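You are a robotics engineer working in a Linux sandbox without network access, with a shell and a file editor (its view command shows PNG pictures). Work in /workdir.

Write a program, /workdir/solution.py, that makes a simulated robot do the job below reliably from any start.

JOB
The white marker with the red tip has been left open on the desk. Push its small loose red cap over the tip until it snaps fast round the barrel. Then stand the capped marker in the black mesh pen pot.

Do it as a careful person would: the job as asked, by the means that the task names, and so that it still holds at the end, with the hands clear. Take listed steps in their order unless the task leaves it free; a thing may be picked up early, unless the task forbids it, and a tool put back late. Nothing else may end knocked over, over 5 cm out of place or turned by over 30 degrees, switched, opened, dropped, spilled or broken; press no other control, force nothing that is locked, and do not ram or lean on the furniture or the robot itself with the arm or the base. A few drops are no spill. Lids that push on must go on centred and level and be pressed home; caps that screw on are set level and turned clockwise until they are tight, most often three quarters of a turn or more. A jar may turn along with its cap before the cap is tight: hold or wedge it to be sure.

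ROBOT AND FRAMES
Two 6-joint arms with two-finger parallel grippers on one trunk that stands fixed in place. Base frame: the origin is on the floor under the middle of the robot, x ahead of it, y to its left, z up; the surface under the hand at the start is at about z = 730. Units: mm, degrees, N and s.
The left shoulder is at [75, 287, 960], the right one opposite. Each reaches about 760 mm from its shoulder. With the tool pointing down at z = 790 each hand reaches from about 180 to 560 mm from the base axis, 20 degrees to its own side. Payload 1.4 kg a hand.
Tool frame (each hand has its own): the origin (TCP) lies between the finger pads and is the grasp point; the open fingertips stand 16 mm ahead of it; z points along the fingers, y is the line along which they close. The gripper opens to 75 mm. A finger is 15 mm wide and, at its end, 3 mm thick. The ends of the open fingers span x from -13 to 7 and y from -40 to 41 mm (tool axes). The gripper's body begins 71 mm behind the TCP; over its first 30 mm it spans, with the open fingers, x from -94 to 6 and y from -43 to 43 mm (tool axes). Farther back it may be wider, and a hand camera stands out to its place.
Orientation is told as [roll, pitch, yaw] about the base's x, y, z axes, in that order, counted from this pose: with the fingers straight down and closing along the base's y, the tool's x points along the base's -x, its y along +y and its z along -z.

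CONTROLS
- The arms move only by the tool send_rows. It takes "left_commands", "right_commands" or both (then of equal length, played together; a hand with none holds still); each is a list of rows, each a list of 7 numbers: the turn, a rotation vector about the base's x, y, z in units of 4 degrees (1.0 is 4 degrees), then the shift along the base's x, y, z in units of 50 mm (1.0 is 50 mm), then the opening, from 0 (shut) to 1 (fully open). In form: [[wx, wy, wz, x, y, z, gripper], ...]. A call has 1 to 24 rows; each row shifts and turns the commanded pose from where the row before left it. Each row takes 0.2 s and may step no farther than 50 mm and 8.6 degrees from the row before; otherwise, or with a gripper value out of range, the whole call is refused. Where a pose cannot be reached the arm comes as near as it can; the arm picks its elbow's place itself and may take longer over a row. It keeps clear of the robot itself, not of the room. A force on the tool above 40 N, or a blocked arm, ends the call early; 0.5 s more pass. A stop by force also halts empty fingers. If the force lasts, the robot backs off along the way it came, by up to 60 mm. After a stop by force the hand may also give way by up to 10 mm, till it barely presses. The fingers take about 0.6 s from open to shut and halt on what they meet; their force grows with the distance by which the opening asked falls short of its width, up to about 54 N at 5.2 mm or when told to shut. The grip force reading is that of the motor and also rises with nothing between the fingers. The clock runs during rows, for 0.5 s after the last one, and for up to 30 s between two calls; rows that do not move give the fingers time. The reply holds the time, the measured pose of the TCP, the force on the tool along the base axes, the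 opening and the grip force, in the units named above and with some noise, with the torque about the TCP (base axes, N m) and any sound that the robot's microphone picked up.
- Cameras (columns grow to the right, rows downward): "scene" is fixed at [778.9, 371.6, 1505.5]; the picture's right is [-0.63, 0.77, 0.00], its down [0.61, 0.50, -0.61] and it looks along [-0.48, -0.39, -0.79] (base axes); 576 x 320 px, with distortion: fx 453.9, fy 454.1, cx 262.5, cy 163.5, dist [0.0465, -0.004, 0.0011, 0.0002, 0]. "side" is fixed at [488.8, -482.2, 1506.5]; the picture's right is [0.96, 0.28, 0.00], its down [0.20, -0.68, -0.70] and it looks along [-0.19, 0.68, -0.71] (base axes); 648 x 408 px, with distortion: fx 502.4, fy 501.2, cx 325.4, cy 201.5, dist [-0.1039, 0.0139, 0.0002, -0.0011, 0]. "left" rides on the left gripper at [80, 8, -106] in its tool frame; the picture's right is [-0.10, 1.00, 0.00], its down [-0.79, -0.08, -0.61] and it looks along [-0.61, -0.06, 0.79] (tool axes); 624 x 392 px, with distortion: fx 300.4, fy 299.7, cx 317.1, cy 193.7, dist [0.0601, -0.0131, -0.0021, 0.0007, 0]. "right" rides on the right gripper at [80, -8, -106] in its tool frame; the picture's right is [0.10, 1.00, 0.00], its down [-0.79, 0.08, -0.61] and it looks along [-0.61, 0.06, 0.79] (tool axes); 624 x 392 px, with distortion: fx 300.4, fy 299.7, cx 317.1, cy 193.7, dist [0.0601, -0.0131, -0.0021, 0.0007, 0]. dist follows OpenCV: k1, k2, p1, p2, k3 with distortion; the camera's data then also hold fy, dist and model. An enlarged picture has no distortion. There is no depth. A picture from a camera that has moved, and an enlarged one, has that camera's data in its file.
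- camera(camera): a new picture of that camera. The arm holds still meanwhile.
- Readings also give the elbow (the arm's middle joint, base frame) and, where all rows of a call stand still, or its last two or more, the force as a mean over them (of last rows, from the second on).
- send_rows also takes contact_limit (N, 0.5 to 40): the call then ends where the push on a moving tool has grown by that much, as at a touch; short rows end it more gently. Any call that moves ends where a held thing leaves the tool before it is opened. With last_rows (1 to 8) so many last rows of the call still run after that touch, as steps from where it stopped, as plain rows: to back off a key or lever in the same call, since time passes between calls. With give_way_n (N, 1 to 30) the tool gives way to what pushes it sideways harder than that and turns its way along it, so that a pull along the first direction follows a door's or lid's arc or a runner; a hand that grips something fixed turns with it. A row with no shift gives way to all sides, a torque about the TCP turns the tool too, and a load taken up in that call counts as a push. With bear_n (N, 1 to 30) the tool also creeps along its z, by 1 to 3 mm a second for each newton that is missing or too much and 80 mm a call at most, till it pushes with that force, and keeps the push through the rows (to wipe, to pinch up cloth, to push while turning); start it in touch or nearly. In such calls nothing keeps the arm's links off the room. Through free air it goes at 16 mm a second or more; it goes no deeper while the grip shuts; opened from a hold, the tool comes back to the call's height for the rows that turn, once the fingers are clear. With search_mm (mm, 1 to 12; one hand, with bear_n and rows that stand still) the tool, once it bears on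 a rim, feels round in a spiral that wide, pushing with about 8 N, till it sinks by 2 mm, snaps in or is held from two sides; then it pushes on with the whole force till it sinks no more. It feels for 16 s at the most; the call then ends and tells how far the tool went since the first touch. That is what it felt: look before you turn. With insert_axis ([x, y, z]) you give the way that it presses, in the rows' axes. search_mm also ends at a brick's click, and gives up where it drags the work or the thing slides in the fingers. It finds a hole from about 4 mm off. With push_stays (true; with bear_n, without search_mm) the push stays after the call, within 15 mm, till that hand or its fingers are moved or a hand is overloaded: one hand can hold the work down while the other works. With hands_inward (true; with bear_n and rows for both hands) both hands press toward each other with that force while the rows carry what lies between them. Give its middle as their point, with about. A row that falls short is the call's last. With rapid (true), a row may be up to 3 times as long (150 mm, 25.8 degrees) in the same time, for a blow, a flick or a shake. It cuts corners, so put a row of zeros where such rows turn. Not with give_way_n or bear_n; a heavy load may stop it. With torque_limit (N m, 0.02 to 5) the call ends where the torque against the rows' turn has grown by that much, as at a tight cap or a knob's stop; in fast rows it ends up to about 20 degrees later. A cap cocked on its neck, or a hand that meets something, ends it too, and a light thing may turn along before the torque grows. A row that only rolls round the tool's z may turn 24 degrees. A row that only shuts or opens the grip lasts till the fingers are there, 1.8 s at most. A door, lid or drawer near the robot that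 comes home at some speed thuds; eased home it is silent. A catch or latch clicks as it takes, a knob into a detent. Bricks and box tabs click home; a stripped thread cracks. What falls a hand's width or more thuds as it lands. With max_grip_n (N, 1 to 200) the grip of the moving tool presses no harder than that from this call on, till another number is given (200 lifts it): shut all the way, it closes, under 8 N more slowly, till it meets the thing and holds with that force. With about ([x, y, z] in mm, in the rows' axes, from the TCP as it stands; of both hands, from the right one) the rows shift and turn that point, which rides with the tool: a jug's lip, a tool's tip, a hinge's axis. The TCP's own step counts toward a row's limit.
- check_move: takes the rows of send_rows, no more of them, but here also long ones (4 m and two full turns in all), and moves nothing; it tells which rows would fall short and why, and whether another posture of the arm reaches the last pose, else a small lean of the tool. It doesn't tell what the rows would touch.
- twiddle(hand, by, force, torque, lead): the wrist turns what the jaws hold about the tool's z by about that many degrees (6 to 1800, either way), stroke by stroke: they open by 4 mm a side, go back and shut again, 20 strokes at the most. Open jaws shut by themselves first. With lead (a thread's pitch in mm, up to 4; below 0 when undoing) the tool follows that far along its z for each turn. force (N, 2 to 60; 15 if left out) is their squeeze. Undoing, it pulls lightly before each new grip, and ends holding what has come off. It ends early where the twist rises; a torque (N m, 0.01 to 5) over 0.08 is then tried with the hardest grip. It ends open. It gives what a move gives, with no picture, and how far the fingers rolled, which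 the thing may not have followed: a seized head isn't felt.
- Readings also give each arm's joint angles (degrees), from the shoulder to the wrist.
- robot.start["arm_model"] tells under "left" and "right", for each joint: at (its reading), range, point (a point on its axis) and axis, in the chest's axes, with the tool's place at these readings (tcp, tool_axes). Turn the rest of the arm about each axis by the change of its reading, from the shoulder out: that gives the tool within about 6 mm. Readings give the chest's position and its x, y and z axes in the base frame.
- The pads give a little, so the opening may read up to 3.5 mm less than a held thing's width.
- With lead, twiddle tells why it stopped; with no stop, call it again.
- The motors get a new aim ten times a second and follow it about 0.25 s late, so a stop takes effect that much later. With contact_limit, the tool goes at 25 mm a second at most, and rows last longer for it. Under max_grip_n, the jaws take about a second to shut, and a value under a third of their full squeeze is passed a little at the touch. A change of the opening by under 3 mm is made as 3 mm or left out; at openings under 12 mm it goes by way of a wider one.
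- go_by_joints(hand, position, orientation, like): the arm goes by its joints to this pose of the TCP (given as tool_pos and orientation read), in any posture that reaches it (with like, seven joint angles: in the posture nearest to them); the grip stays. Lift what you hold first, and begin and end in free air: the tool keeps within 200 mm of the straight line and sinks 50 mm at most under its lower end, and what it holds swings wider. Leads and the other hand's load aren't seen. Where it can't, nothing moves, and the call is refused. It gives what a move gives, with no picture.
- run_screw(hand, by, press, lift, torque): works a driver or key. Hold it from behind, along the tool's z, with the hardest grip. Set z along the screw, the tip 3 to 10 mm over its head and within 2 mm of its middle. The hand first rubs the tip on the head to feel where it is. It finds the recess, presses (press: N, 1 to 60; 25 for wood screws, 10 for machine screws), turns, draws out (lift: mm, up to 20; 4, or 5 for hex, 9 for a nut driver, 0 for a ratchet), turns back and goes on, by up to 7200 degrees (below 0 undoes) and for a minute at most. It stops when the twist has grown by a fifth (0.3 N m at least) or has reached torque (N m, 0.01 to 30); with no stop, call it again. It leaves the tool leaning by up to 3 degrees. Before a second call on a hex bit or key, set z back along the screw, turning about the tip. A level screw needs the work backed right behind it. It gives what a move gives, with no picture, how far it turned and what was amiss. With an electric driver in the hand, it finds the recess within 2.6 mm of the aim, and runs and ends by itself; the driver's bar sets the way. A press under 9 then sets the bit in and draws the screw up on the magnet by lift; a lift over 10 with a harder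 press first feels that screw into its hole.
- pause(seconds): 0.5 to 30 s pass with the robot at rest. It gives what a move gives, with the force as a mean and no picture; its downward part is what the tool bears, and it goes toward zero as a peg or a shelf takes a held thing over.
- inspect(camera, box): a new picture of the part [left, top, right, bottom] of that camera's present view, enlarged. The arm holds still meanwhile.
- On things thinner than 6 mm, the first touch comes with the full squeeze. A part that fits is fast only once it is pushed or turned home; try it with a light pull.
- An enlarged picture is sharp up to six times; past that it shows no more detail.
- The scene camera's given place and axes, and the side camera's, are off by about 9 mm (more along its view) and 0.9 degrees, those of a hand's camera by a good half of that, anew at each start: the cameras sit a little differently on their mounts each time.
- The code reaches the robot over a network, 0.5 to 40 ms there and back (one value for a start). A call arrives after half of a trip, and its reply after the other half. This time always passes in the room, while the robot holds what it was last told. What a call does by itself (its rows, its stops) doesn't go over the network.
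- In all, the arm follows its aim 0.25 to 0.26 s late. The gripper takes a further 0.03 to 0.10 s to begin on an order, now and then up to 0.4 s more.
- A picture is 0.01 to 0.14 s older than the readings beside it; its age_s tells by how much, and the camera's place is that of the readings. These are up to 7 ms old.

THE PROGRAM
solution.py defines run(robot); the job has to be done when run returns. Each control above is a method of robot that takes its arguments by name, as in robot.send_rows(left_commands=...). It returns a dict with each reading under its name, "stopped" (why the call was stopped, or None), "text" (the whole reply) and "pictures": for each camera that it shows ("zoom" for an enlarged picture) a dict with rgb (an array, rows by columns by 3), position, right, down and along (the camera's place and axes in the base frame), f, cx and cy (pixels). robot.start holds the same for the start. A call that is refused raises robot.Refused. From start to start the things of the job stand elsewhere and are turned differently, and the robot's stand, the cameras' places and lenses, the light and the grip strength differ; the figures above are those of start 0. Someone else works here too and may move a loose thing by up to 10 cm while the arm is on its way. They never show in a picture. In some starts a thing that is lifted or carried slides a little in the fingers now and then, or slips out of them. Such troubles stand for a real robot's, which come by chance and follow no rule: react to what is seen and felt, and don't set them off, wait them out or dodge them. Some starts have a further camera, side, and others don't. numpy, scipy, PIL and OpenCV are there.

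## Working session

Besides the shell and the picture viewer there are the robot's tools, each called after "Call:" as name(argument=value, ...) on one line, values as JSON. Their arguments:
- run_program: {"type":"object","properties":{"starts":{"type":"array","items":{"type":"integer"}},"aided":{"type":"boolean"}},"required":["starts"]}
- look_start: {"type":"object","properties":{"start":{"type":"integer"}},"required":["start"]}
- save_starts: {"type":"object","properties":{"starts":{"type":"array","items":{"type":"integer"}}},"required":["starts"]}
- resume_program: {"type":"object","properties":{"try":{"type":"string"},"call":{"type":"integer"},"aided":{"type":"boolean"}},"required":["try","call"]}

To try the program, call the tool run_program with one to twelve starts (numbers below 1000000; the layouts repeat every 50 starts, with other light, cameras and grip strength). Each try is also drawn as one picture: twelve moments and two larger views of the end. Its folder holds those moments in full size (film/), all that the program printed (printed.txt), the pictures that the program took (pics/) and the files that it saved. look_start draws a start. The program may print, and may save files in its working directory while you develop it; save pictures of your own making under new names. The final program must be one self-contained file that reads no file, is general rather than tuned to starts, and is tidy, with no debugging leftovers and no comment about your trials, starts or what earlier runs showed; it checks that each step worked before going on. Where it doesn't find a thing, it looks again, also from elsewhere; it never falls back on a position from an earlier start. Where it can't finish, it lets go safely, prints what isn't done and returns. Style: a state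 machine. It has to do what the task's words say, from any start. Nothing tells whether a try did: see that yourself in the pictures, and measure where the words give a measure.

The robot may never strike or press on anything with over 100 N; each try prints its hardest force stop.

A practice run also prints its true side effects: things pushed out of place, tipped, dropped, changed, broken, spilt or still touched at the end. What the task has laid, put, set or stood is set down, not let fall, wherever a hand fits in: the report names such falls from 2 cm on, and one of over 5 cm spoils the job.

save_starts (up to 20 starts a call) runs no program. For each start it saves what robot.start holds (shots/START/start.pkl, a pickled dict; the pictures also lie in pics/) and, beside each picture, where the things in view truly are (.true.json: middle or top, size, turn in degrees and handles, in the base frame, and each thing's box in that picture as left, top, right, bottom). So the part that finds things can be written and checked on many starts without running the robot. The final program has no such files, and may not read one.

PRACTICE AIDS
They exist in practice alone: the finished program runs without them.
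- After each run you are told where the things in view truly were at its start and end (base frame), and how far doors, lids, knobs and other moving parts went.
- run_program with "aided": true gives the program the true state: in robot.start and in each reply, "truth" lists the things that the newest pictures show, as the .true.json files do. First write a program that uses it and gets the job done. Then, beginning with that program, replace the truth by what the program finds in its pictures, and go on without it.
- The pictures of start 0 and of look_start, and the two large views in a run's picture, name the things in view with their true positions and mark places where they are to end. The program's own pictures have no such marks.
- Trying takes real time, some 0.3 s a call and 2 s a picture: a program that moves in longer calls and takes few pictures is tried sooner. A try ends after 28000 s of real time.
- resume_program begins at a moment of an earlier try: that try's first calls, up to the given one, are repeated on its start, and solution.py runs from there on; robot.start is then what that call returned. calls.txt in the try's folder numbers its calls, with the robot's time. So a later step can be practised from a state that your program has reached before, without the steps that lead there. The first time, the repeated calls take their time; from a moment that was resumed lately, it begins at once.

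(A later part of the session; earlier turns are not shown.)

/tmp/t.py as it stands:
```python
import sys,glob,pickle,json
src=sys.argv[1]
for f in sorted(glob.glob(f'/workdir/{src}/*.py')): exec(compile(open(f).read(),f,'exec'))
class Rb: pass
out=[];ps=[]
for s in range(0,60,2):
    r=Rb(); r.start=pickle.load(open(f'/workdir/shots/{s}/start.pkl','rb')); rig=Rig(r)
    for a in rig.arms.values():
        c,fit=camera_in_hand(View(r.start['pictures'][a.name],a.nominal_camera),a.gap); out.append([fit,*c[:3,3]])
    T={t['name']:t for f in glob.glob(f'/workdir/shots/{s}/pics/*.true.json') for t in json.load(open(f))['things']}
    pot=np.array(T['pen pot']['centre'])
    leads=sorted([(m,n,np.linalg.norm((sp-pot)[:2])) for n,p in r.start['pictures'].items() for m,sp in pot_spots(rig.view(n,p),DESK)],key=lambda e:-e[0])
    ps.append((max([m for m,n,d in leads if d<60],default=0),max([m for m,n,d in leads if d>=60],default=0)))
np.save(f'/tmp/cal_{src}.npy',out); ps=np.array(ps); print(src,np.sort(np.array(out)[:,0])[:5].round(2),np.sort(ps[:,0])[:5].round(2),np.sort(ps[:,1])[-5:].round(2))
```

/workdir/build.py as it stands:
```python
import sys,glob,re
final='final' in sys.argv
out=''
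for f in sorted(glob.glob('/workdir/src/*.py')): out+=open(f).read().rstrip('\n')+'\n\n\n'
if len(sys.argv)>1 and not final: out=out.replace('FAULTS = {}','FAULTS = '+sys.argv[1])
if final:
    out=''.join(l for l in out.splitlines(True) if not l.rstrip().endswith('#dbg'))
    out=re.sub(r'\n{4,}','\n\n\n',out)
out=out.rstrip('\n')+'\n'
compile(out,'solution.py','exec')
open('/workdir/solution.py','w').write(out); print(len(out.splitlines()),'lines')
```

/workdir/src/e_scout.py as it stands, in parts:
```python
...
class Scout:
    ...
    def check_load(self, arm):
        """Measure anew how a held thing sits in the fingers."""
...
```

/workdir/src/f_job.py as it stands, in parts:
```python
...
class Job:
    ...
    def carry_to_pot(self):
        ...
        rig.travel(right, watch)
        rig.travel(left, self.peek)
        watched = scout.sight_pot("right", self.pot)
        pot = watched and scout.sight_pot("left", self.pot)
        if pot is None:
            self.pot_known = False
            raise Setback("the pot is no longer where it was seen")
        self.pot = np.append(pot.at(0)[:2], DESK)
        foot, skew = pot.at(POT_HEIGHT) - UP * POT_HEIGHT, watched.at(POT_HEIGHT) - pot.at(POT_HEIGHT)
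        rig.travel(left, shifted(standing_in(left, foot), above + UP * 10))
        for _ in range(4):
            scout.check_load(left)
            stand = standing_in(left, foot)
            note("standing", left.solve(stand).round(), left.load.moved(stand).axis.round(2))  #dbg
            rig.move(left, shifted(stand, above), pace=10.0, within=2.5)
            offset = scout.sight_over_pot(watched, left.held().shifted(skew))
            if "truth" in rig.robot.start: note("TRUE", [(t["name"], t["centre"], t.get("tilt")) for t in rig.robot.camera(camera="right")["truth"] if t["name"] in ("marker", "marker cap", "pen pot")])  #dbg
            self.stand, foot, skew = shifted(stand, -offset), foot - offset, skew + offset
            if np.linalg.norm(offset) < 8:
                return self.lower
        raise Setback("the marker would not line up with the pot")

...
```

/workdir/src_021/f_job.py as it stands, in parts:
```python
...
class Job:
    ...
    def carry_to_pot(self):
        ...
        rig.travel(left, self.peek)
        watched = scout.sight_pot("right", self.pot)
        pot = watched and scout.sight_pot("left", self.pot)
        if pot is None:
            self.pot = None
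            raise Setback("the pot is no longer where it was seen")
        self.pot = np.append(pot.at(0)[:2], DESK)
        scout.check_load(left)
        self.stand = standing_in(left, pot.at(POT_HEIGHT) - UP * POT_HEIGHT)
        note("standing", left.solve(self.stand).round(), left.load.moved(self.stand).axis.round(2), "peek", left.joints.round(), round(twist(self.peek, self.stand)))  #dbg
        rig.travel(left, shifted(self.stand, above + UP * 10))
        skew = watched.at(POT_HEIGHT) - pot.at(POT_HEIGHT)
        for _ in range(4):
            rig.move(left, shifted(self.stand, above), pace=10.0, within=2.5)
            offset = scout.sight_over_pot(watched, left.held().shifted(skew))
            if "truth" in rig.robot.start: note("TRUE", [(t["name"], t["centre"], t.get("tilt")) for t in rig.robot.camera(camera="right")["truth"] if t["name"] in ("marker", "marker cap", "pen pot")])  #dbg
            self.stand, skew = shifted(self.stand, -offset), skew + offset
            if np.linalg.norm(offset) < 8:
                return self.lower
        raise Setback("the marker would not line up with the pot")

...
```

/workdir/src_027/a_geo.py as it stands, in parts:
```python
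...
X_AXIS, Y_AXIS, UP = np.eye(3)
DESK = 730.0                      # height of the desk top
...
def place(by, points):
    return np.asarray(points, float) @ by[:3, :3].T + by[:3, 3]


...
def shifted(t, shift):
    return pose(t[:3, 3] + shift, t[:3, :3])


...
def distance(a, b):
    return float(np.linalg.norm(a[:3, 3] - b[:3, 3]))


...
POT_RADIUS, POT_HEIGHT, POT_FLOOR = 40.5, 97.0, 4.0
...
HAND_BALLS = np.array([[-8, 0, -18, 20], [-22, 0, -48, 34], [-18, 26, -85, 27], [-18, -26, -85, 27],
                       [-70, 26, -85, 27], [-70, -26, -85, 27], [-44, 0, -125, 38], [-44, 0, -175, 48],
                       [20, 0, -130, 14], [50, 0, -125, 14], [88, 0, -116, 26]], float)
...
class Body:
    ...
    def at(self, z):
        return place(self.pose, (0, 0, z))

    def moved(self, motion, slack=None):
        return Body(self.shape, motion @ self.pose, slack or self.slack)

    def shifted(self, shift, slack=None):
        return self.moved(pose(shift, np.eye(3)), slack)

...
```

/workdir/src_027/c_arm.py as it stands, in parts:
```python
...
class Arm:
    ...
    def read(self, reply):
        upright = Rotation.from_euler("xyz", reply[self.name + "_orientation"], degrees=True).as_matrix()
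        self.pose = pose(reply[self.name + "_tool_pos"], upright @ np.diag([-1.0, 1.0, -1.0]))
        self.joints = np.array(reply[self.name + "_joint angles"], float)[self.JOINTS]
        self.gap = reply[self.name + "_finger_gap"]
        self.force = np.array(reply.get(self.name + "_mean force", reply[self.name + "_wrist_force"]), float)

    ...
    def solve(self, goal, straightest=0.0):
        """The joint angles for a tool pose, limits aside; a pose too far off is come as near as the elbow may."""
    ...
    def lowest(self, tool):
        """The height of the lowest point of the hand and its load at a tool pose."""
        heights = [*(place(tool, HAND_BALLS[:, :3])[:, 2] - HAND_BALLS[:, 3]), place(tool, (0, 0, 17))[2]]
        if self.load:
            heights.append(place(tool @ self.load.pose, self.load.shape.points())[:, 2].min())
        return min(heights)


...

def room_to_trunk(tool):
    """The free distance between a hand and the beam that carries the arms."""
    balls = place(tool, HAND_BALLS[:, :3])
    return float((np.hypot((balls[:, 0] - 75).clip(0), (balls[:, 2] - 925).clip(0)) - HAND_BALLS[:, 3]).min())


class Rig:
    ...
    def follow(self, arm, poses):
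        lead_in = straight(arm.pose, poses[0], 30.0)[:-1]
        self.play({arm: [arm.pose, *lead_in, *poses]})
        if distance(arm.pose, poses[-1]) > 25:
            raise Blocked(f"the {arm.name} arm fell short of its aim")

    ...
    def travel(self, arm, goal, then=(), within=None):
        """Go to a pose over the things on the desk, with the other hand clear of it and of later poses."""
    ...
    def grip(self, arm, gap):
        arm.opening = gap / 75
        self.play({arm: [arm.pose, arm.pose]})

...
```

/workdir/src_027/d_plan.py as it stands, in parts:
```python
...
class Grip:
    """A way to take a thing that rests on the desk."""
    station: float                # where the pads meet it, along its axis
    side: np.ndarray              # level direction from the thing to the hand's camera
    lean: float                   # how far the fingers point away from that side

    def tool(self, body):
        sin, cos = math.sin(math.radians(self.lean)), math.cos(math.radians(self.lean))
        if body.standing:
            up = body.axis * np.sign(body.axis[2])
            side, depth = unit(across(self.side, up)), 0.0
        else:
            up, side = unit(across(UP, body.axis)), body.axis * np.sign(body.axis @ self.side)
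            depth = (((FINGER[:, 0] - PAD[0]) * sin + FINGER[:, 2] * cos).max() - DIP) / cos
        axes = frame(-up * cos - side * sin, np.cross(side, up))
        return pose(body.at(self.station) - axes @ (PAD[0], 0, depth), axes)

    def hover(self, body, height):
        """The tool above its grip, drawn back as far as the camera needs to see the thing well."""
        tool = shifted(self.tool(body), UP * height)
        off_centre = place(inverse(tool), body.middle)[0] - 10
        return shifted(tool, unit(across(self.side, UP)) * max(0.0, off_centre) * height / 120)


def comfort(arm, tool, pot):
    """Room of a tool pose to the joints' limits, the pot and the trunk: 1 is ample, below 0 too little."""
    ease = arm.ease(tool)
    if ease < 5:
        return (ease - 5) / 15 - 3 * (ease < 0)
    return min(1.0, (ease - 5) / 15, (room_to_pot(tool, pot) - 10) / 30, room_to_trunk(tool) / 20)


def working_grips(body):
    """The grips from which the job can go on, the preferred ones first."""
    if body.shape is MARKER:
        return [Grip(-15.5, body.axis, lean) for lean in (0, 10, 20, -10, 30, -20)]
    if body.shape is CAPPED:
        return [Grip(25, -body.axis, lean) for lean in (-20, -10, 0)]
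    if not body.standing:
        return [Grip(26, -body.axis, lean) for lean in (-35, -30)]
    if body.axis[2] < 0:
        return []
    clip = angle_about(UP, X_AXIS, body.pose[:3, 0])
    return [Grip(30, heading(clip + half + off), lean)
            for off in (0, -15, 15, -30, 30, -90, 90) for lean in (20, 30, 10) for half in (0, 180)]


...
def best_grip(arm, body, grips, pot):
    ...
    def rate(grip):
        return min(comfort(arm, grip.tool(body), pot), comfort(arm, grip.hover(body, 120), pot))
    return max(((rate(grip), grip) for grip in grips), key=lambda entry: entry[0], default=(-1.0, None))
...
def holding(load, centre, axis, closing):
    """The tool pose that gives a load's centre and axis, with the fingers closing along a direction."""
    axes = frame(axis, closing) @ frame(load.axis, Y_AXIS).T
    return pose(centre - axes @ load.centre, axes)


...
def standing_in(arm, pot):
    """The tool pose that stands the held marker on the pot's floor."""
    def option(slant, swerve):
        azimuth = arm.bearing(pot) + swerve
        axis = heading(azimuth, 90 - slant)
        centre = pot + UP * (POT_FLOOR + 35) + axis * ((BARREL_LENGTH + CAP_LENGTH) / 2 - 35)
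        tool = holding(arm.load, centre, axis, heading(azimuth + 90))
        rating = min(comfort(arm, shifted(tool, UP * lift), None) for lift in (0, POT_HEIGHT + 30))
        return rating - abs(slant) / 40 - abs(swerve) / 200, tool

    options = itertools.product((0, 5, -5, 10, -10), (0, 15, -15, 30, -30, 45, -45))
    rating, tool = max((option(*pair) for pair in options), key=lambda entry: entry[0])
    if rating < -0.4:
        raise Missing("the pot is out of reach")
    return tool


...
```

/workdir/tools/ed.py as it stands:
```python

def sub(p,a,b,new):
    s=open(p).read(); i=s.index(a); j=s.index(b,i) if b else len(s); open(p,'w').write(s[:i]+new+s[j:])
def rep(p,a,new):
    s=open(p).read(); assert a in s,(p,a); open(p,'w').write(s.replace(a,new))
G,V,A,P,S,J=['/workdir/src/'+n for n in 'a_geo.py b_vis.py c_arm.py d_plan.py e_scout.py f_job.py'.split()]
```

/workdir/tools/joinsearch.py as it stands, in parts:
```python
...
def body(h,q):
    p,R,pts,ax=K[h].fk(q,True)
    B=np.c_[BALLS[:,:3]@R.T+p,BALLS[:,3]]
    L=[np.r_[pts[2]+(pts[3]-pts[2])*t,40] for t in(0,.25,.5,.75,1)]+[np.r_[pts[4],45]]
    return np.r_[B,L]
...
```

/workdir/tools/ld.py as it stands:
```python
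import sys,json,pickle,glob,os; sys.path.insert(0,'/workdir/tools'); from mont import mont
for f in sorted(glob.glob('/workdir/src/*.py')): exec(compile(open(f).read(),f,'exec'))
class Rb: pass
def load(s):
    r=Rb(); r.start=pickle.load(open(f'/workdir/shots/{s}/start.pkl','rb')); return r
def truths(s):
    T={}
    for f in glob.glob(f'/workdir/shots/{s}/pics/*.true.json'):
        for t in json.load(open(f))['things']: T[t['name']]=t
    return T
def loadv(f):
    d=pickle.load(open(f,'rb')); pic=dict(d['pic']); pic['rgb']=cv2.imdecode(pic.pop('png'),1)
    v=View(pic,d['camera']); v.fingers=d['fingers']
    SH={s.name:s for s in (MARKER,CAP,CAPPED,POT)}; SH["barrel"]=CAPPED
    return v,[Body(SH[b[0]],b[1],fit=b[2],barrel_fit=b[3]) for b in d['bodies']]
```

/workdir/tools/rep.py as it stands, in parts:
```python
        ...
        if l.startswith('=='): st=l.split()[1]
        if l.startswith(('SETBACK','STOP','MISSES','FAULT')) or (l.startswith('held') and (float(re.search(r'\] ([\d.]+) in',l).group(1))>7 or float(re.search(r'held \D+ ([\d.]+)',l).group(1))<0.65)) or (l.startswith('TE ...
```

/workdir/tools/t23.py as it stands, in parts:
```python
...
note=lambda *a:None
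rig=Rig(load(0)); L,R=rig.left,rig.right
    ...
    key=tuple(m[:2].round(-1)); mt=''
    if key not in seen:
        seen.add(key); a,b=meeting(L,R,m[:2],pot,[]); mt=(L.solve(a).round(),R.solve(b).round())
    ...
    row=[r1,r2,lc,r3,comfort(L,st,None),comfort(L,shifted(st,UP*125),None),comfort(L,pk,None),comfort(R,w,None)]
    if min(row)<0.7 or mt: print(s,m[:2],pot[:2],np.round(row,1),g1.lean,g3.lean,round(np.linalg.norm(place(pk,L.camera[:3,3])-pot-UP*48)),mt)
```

Call:
run_program(starts=[35,36,37,38], aided=true)

```text
start 35: the program ran to its end; ended at 283 s after 230 calls; force stops 0; side effects: none; picture: runs/028_start35/film.png
truly, at the start (base frame, mm): marker middle [366.0, -21.0, 739.0], turned -90.0 degrees; pen pot middle [603.0, 4.0, 779.0], turned -84.0 degrees; marker cap middle [450.0, -182.0, 750.0], turned -90.0 degrees; ink pad lid middle [360.0, 240.0, 742.0], turned to -0.0 degrees (shut 0.0, open 170.0); ink pad middle [364.0, 240.0, 735.0], turned -90.0 degrees; dial middle [550.0, -120.0, 778.0], turned to 0.0 degrees (shut 0.0, open 355.0); headphones middle [400.0, -420.0, 767.0], turned -70.0 degrees; kitchen timer middle [550.0, -120.0, 747.0], turned -90.0 degrees; pencil middle [580.0, -300.0, 734.0], turned -80.0 degrees; eraser middle [560.0, -380.0, 736.0], turned -65.0 degrees
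truly, at the end (base frame, mm): marker middle [357.0, -30.0, 739.0], turned -53.0 degrees; pen pot middle [603.0, 4.0, 779.0], turned -84.0 degrees; marker cap middle [399.0, 0.0, 738.0], turned -53.0 degrees; dial middle [550.0, -120.0, 778.0], turned to 0.0 degrees (shut 0.0, open 355.0); kitchen timer middle [550.0, -120.0, 747.0], turned -90.0 degrees; ink pad lid middle [360.0, 240.0, 742.0], turned to -0.0 degrees (shut 0.0, open 170.0); ink pad middle [364.0, 240.0, 735.0], turned -90.0 degrees; pencil middle [580.0, -300.0, 734.0], turned -80.0 degrees; eraser middle [560.0, -380.0, 736.0], turned -65.0 degrees; headphones middle [400.0, -420.0, 767.0], turned -70.0 degrees; hole punch lever middle [780.0, -241.0, 788.0], turned to -0.0 degrees (shut 0.0, open 16.0); stapler arm middle [761.0, -60.0, 771.0], turned to -0.0 degrees (shut 0.0, open 9.0); hole punch middle [790.0, -240.0, 749.0], turned -85.0 degrees; stapler middle [760.0, -60.0, 746.0], turned -10.0 degrees; calculator middle [670.0, -450.0, 740.0], turned -98.0 degrees; rubber stamp middle [750.0, 180.0, 769.0], turned 0.0 degrees
truly, parts that move: ink pad lid turns from 0 (shut) to 170 (open) degrees: -0 at the start, -0 to -0 on the way, -0 at the end; dial turns from 0 (shut) to 355 (open) degrees: 0 at the start, 0 to 0 on the way, 0 at the end; hole punch lever turns from 0 (shut) to 16 (open) degrees: -0 at the start, -0 to -0 on the way, -0 at the end; stapler arm turns from 0 (shut) to 9 (open) degrees: -0 at the start, -0 to -0 on the way, -0 at the end
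A hand could not be cleared: the left arm fell short of its aim
Not done: the marker does not stand in the pot (forced).

start 36: the program ran to its end; ended at 271 s after 248 calls; force stops 0; side effects: none; picture: runs/028_start36/film.png
truly, at the start (base frame, mm): marker middle [417.0, 29.0, 739.0], turned -90.0 degrees; pen pot middle [640.0, 238.0, 779.0], turned 2.0 degrees; ink pad lid middle [410.0, 290.0, 742.0], turned to -0.0 degrees (shut 0.0, open 170.0); ink pad middle [414.0, 290.0, 735.0], turned -90.0 degrees; marker cap middle [500.0, -132.0, 750.0], turned -90.0 degrees; dial middle [600.0, -70.0, 778.0], turned to 0.0 degrees (shut 0.0, open 355.0); kitchen timer middle [600.0, -70.0, 747.0], turned -90.0 degrees; headphones middle [450.0, -370.0, 767.0], turned -70.0 degrees
truly, at the end (base frame, mm): marker middle [422.0, 37.0, 739.0], turned -29.0 degrees; pen pot middle [640.0, 238.0, 779.0], turned 2.0 degrees; marker cap middle [448.0, 82.0, 738.0], turned -29.0 degrees; dial middle [600.0, -70.0, 778.0], turned to 0.0 degrees (shut 0.0, open 355.0); ink pad lid middle [410.0, 290.0, 742.0], turned to -0.0 degrees (shut 0.0, open 170.0); ink pad middle [414.0, 290.0, 735.0], turned -90.0 degrees; kitchen timer middle [600.0, -70.0, 747.0], turned -90.0 degrees; pencil middle [630.0, -250.0, 734.0], turned -80.0 degrees; headphones middle [450.0, -370.0, 767.0], turned -70.0 degrees; stapler arm middle [811.0, -10.0, 771.0], turned to -0.0 degrees (shut 0.0, open 9.0); eraser middle [610.0, -330.0, 736.0], turned -65.0 degrees; rubber stamp middle [800.0, 230.0, 769.0], turned 0.0 degrees; stapler middle [810.0, -10.0, 746.0], turned -10.0 degrees; hole punch lever middle [830.0, -191.0, 788.0], turned to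 -0.0 degrees (shut 0.0, open 16.0); desk bell middle [390.0, 510.0, 761.0], turned -90.0 degrees
truly, parts that move: ink pad lid turns from 0 (shut) to 170 (open) degrees: -0 at the start, -0 to -0 on the way, -0 at the end; dial turns from 0 (shut) to 355 (open) degrees: 0 at the start, 0 to 0 on the way, 0 at the end; stapler arm turns from 0 (shut) to 9 (open) degrees: -0 at the start, -0 to -0 on the way, -0 at the end; hole punch lever turns from 0 (shut) to 16 (open) degrees: -0 at the start, -0 to -0 on the way, -0 at the end
Not done: the marker does not stand in the pot (forced).

start 37: the program ran to its end; ended at 233 s after 198 calls; force stops 0; side effects: none; picture: runs/028_start37/film.png
truly, at the start (base frame, mm): marker middle [367.0, 29.0, 739.0], turned -90.0 degrees; pen pot middle [565.0, 136.0, 779.0], turned 146.0 degrees; ink pad lid middle [360.0, 290.0, 742.0], turned to -0.0 degrees (shut 0.0, open 170.0); ink pad middle [364.0, 290.0, 735.0], turned -90.0 degrees; marker cap middle [450.0, -132.0, 750.0], turned -90.0 degrees; dial middle [550.0, -70.0, 778.0], turned to 0.0 degrees (shut 0.0, open 355.0); kitchen timer middle [550.0, -70.0, 747.0], turned -90.0 degrees; headphones middle [400.0, -370.0, 767.0], turned -70.0 degrees; desk bell middle [340.0, 510.0, 761.0], turned -90.0 degrees
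truly, at the end (base frame, mm): marker middle [355.0, 24.0, 739.0], turned 115.0 degrees; pen pot middle [565.0, 136.0, 779.0], turned 146.0 degrees; marker cap middle [401.0, 47.0, 738.0], turned 115.0 degrees; dial middle [550.0, -70.0, 778.0], turned to 0.0 degrees (shut 0.0, open 355.0); kitchen timer middle [550.0, -70.0, 747.0], turned -90.0 degrees; ink pad lid middle [360.0, 290.0, 742.0], turned to -0.0 degrees (shut 0.0, open 170.0); ink pad middle [364.0, 290.0, 735.0], turned -90.0 degrees; pencil middle [580.0, -250.0, 734.0], turned -80.0 degrees; stapler arm middle [761.0, -10.0, 771.0], turned to -0.0 degrees (shut 0.0, open 9.0); headphones middle [400.0, -370.0, 767.0], turned -70.0 degrees; eraser middle [560.0, -330.0, 736.0], turned -65.0 degrees; stapler middle [760.0, -10.0, 746.0], turned -10.0 degrees; rubber stamp middle [750.0, 230.0, 769.0], turned 0.0 degrees; hole punch lever middle [780.0, -191.0, 788.0], turned to -0.0 degrees (shut 0.0, open 16.0)
truly, parts that move: ink pad lid turns from 0 (shut) to 170 (open) degrees: -0 at the start, -0 to -0 on the way, -0 at the end; dial turns from 0 (shut) to 355 (open) degrees: 0 at the start, 0 to 0 on the way, 0 at the end; hole punch lever turns from 0 (shut) to 16 (open) degrees: -0 at the start, -0 to -0 on the way, -0 at the end; stapler arm turns from 0 (shut) to 9 (open) degrees: -0 at the start, -0 to -0 on the way, -0 at the end
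Not done: the marker does not stand in the pot (forced).

start 38: the program ran to its end; ended at 236 s after 204 calls; force stops 0; side effects: none; picture: runs/028_start38/film.png
truly, at the start (base frame, mm): marker middle [316.0, 29.0, 739.0], turned -90.0 degrees; pen pot middle [530.0, 152.0, 779.0], turned 43.0 degrees; marker cap middle [400.0, -132.0, 750.0], turned -90.0 degrees; ink pad lid middle [310.0, 290.0, 742.0], turned to -0.0 degrees (shut 0.0, open 170.0); ink pad middle [314.0, 290.0, 735.0], turned -90.0 degrees; dial middle [500.0, -70.0, 778.0], turned to 0.0 degrees (shut 0.0, open 355.0); kitchen timer middle [500.0, -70.0, 747.0], turned -90.0 degrees; headphones middle [350.0, -370.0, 767.0], turned -70.0 degrees; pencil middle [530.0, -250.0, 734.0], turned -80.0 degrees; eraser middle [510.0, -330.0, 736.0], turned -65.0 degrees
truly, at the end (base frame, mm): marker middle [310.0, 34.0, 739.0], turned 96.0 degrees; pen pot middle [530.0, 152.0, 779.0], turned 43.0 degrees; marker cap middle [361.0, 41.0, 738.0], turned 96.0 degrees; dial middle [500.0, -70.0, 778.0], turned to 0.0 degrees (shut 0.0, open 355.0); kitchen timer middle [500.0, -70.0, 747.0], turned -90.0 degrees; pencil middle [530.0, -250.0, 734.0], turned -80.0 degrees; ink pad lid middle [310.0, 290.0, 742.0], turned to -0.0 degrees (shut 0.0, open 170.0); ink pad middle [314.0, 290.0, 735.0], turned -90.0 degrees; eraser middle [510.0, -330.0, 736.0], turned -65.0 degrees; headphones middle [350.0, -370.0, 767.0], turned -70.0 degrees; hole punch lever middle [730.0, -191.0, 788.0], turned to -0.0 degrees (shut 0.0, open 16.0); stapler arm middle [711.0, -10.0, 771.0], turned to -0.0 degrees (shut 0.0, open 9.0); hole punch middle [740.0, -190.0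, 749.0], turned -85.0 degrees; calculator middle [620.0, -400.0, 740.0], turned -98.0 degrees; stapler middle [710.0, -10.0, 746.0], turned -10.0 degrees; rubber stamp middle [700.0, 230.0, 769.0], turned 0.0 degrees
truly, parts that move: ink pad lid turns from 0 (shut) to 170 (open) degrees: -0 at the start, -0 to -0 on the way, -0 at the end; dial turns from 0 (shut) to 355 (open) degrees: 0 at the start, 0 to 0 on the way, 0 at the end; hole punch lever turns from 0 (shut) to 16 (open) degrees: -0 at the start, -0 to -0 on the way, -0 at the end; stapler arm turns from 0 (shut) to 9 (open) degrees: -0 at the start, -0 to -0 on the way, -0 at the end
A hand could not be cleared: the left arm fell short of its aim
Not done: the marker does not stand in the pot (forced).
```

```bash
cd /workdir && python3 tools/rep.py 4 | cut -c1-250; for s in 35 38; do sed -n '/give_up/,$p' runs/028_start$s/log.txt | cut -c1-260; tail -8 runs/028_start$s/calls.txt | cut -c1-200; done
```

```text
028_start35 | Not done: the marker does not stand in the pot (forced). | sight [0.0, 0.94] joint [0.92, 0.94, 0.91, 0.9] snap 10.0 pot 0.84 0.88 0.49 0.5 0.5 0.86 0.9 0.83 [[-5, 1, 139]] over 0.88/3 | 
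     take_marker SETBACK the marker is no longer where it was seen
     slide_on FAULT left
     slide_on SETBACK the marker slipped out of the fingers
     carry_to_pot FAULT pot
     carry_to_pot SETBACK the pot is no longer where it was seen
     lower FAULT quit
     lower SETBACK forced
028_start36 | Not done: the marker does not stand in the pot (forced). | sight [0.06, 0.79] joint [0.9, 0.92, 0.83, 0.88, 0.89] snap 10.0 pot 0.68 0.87 0.84 [[-4, 2, 131], [4, 1, 129]] over 0.96/10 0.96/2 | 
     take_marker SETBACK the marker is no longer where it was seen
     line_up STOP stopped in row 4 (left hand): the held thing left the tool; the commanded pose is now the measured one
     line_up TEXT ['heard: thud']
     line_up SETBACK the marker slipped out of the fingers
     slide_on FAULT left
     slide_on SETBACK the marker slipped out of the fingers
     take_marker MISSES [6.6, 8.7] [ 46.9  62.3  58.6  39.9 103.   35. ] [ 2.7 -4.1  0.5]
     take_capped SETBACK the left arm fell short of its aim
     carry_to_pot FAULT pot
     lower FAULT quit
     lower SETBACK forced
028_start37 | Not done: the marker does not stand in the pot (forced). | sight [0.84, 0.85] joint [0.93, 0.93, 0.81, 0.91] snap 10.0 pot 0.83 0.88 0.86 0.88 0.88 [[7, -6, 132]] over 0.79/-5 | 
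     slide_on FAULT left
     slide_on SETBACK the marker slipped out of the fingers
     carry_to_pot FAULT pot
     carry_to_pot SETBACK the pot is no longer where it was seen
     lower FAULT quit
     lower SETBACK forced
028_start38 | Not done: the marker does not stand in the pot (forced). | sight [0.86, 0.93] joint [0.85, 0.82, 0.85, 0.71, 0.69] snap 10.0 pot 0.89 0.85 0.88 0.9 0.84 [[-6, -7, 141], [26, -12, 135], [-3, -7, 136]] over 0.99/11 0.93/-28 1.0/3 | 
     slide_on FAULT left
     slide_on SETBACK the marker slipped out of the fingers
     turn_round SETBACK the left arm fell short of its aim
     carry_to_pot FAULT pot
     carry_to_pot SETBACK the pot is no longer where it was seen
     lower FAULT quit
     lower SETBACK forced
== give_up 266.9
held capped marker 0.95 0.61 moved [ 0.1  0.  -0.1] 0.1 in tool [27.1 -0.1  5.2] [-1.    0.    0.03]
laying 1.0
laid [-0.  -2.7  5.4] [-2.4  3.3  5.2]
223 268.1 s inspect
224 274.0 s send_rows
225 275.0 s send_rows
226 276.9 s send_rows
227 278.2 s send_rows
228 279.8 s send_rows
229 280.7 s send_rows
230 283.2 s send_rows
== give_up 217.7
held capped marker 0.89 0.46 moved [-0. -0.  0.] 0.0 in tool [26.8 -1.3  7.1] [-1.   -0.    0.03]
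laying 1.0
laid [ 0.9 -0.9  4.9] [-1.5  0.2  6. ]
197 221.4 s send_rows
198 226.7 s send_rows
199 227.8 s send_rows
200 229.5 s send_rows
201 231.1 s send_rows
202 232.6 s send_rows
203 233.5 s send_rows
204 236.0 s send_rows
```

```bash
cd /workdir && grep -v "^  single\|^bring\|^ramp\|^sight" runs/028_start38/log.txt | sed -n '/turn_round/,$p' | cut -c1-220;  grep -B8 "fell short" runs/028_start36/log.txt | cut -c1-200
```

```text
== turn_round 133.9
held capped marker 0.93 0.17 moved [ 0.2 -0.1  0.1] 0.2 in tool [12.5  0.1 15.4] [0.93 0.   0.37]
laying 1.0
laid [ 5.3 -0.7  9.4] [-2.8  3.2  9.1]
SETBACK the left arm fell short of its aim
== recover 157.3
== choose 159.6
== take_capped 159.6
grip 1.0 (array([-0.91, -0.42, -0.04]), 0)
gap 20.3 50.6 miss [0.5 0.6 0.4] 0.3 F [-1.04  1.15  1.76]
== choose 184.1
== carry_to_pot 184.1
FAULT pot
held capped marker 0.86 0.0 moved [ 1.9 -1.3 -1.7] 0.7 in tool [25.6 -1.2  8.8] [-1.   -0.01  0.  ]
pot right 0.91 [542. 168. 730.] 0.85 [540. 158. 739.] [-0.06  0.02  1.  ]
SETBACK the pot is no longer where it was seen
== recover 192.6
== choose 195.2
pot scene 1.0 [508. 162. 730.] 0.88 [508. 158. 736.] [ 0.02 -0.03  1.  ]
== carry_to_pot 195.2
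held capped marker 0.79 0.5 moved [ 1.3  0.1 -1.4] 1.5 in tool [26.9 -1.   6.9] [-1.   -0.01  0.03]
pot right 0.96 [530. 152. 730.] 0.9 [534. 153. 729.] [-0.06  0.01  1.  ]
pot left 0.71 [542. 145. 730.] 0.84 [539. 149. 736.] [-0.04 -0.05  1.  ]
held capped marker 0.88 0.0 moved [-0.1 -0.1  0.2] 0.4 in tool [26.8 -1.3  7.1] [-1.   -0.01  0.03]
standing [  1.  46. 120. -68.  28.  -6.] [ 0.04 -0.08  1.  ]
still 0.97 0.9 [ 0.1  0.9 -0.5]
over 0.99 11 0.0 [-10.4   3.6   0. ]
TRUE [('marker', [524.0, 145.0, 920.0], 7), ('pen pot', [530.0, 152.0, 779.0], 0), ('marker cap', [531.0, 144.0, 971.0], 7)]
held capped marker 0.89 0.0 moved [-0.   0.   0.1] 0.1 in tool [26.7 -1.3  7.2] [-1.   -0.01  0.03]
standing [ 34.  46. 118. -67. 151.   6.] [0.08 0.04 1.  ]
still 0.96 0.9 [ 0.1  0.9 -0.7]
over 0.93 -28 -6.0 [26.5 -9.1 -0. ]
TRUE [('marker', [556.0, 140.0, 914.0], 6), ('pen pot', [530.0, 152.0, 779.0], 0), ('marker cap', [557.0, 147.0, 965.0], 6)]
held capped marker 0.86 0.47 moved [ 0.1  0.1 -0.1] 0.2 in tool [26.8 -1.2  7. ] [-1.   -0.    0.03]
standing [ 30.  37. 132. -68. 131.   7.] [0.17 0.04 0.98]
still 0.87 0.9 [ 0.   1.  -0.9]
over 1.0 3 -7.5 [-2.8  1.   0. ]
TRUE [('marker', [527.0, 145.0, 915.0], 10), ('pen pot', [530.0, 152.0, 779.0], 0), ('marker cap', [534.0, 152.0, 966.0], 10)]
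== lower 217.7
FAULT quit
SETBACK forced
== recover 217.7
== give_up 217.7
held capped marker 0.89 0.46 moved [-0. -0.  0.] 0.0 in tool [26.8 -1.3  7.1] [-1.   -0.    0.03]
laying 1.0
laid [ 0.9 -0.9  4.9] [-1.5  0.2  6. ]
== choose 205.6
== take_capped 205.6
grip 1.0 (array([-0.42, -0.91, -0.  ]), -20)
sight capped marker 0.96 0.89 moved [13.6  1.7 -8.3] 1.5 in tool [-31.8  -9.7 145.8] [-0.95  0.01 -0.3 ]
sight capped marker 0.85 0.83 moved [-2.7 -2.6 -1.7] 0.4 in tool [ 2.6  3.6 79.6] [-0.95 -0.   -0.33]
sight capped marker 0.91 0.49 moved [-1.9 -1.4 -5.8] 0.9 in tool [14.5 -0.5 41.2] [-0.93 -0.   -0.36]
sight capped marker 0.87 0.35 moved [-0.  -0.7  0.5] 0.2 in tool [20.3 -0.6 22.8] [-0.94 -0.   -0.34]
gap 18.6 49.9 miss [-0.9 -0.   2.9] 1.1 F [-3.38  1.46  5.32]
SETBACK the left arm fell short of its aim
```

```bash
cd /workdir && cat > /tmp/e1.py <<'EOF'
exec(open('/workdir/tools/ed.py').read())
rep(A,'if distance(arm.pose, poses[-1]) > 25:','if distance(arm.pose, poses[-1]) > 22: note("SHORT", round(distance(arm.pose, poses[-1])), (arm.pose - poses[-1])[:3, 3].round(), arm.joints)  #dbg\n        if distance(arm.pose, poses[-1]) > 40:')
rep(A,'''def room_to_trunk(tool):''','''def room_to_desk(tool):
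    """The free height under a hand, fingertips aside."""
    return float((place(tool, HAND_BALLS[:, :3])[:, 2] - HAND_BALLS[:, 3]).min() - DESK)


def room_to_trunk(tool):''')
rep(A,'''heights = [*(place(tool, HAND_BALLS[:, :3])[:, 2] - HAND_BALLS[:, 3]), place(tool, (0, 0, 17))[2]]''','''heights = [DESK + room_to_desk(tool), place(tool, (0, 0, 17))[2]]''')
rep(P,'''    lean: float                   # how far the fingers point away from that side
''','''    lean: float                   # how far the fingers point away from that side
    appeal: float = 1.0           # how well it suits the next step
''')
rep(P,'[Grip(25, -body.axis, lean) for lean in (-20, -10, 0)]','[Grip(25, -body.axis, lean, appeal) for lean, appeal in ((-20, 1.0), (-30, 0.9), (-10, 0.6), (0, 0.3))]')
rep(P,'return min(comfort(arm, grip.tool(body), pot), comfort(arm, grip.hover(body, 120), pot))','return grip.appeal * min(comfort(arm, grip.tool(body), pot), comfort(arm, grip.hover(body, 120), pot))')
rep(P,'''        return rating - abs(slant) / 40 - abs(swerve) / 200, tool
''','''        return min(rating, room_to_desk(tool) / 40) - abs(slant) / 40 - abs(arm.solve(tool)[4] - 90) / 100, tool
''')
rep(P,'(0, 15, -15, 30, -30, 45, -45))','(0, 10, -10, 20, -20, 30, -30, 45, -45))')
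sub(J,'        foot, skew = pot.at(POT_HEIGHT)','            note("standing"','''        stand = standing_in(left, pot.at(POT_HEIGHT) - UP * POT_HEIGHT)
        stood, skew = left.load.moved(stand), watched.at(POT_HEIGHT) - pot.at(POT_HEIGHT)
        rig.travel(left, shifted(stand, above + UP * 10))
        for _ in range(4):
            scout.check_load(left)
            stand = holding(left.load, stood.centre, stood.axis, stand[:3, 1])
''')
rep(J,'self.stand, foot, skew = shifted(stand, -offset), foot - offset, skew + offset','self.stand, stood, skew = shifted(stand, -offset), stood.shifted(-offset), skew + offset')
rep('/workdir/tools/rep.py',"'MISSES','FAULT'","'MISSES','FAULT','SHORT'")
EOF
python3 /tmp/e1.py; sed -i 's/    if min(row)<0.7 or mt: print(s,/    if min(row)<0.7 or g3.lean!=-20 or abs(L.solve(st)[4]-90)>1: print(s,L.solve(st).round(),/; s/,mt)$/)/; s/if key not in seen:/if 0:/' tools/t23.py; python3 tools/t23.py
```

```text
(no output)
```

```bash
cd /workdir && tail -2 tools/t23.py; sed 's/if min(row)<0.7 or/if s%12==0 or/' tools/t23.py > /tmp/t.py; python3 /tmp/t.py; python3 build.py
```

```text
    row=[r1,r2,lc,r3,comfort(L,st,None),comfort(L,shifted(st,UP*125),None),comfort(L,pk,None),comfort(R,w,None)]
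    if min(row)<0.7 or g3.lean!=-20 or abs(L.solve(st)[4]-90)>1: print(s,L.solve(st).round(),m[:2],pot[:2],np.round(row,1),g1.lean,g3.lean,round(np.linalg.norm(place(pk,L.camera[:3,3])-pot-UP*48)))
0 [ 11.  30. 129. -50.  90.  -0.] [317.  29.] [565. 198.] [1. 1. 1. 1. 1. 1. 1. 1.] 0 -20 378
12 [ 20.  18. 152. -60.  90.  -0.] [317.  29.] [459. 156.] [1. 1. 1. 1. 1. 1. 1. 1.] 0 -20 378
24 [ 18.  60.  70. -20.  90.  -0.] [416. -21.] [722.  90.] [1. 1. 1. 1. 1. 1. 1. 1.] 10 -20 417
36 [  6.  40. 110. -40.  90.  -0.] [417.  29.] [640. 238.] [1. 1. 1. 1. 1. 1. 1. 1.] 0 -20 378
48 [ 19.  48.  93. -32.  90.  -0.] [316. -21.] [660.  88.] [1. 1. 1. 1. 1. 1. 1. 1.] 0 -20 378
1691 lines
```

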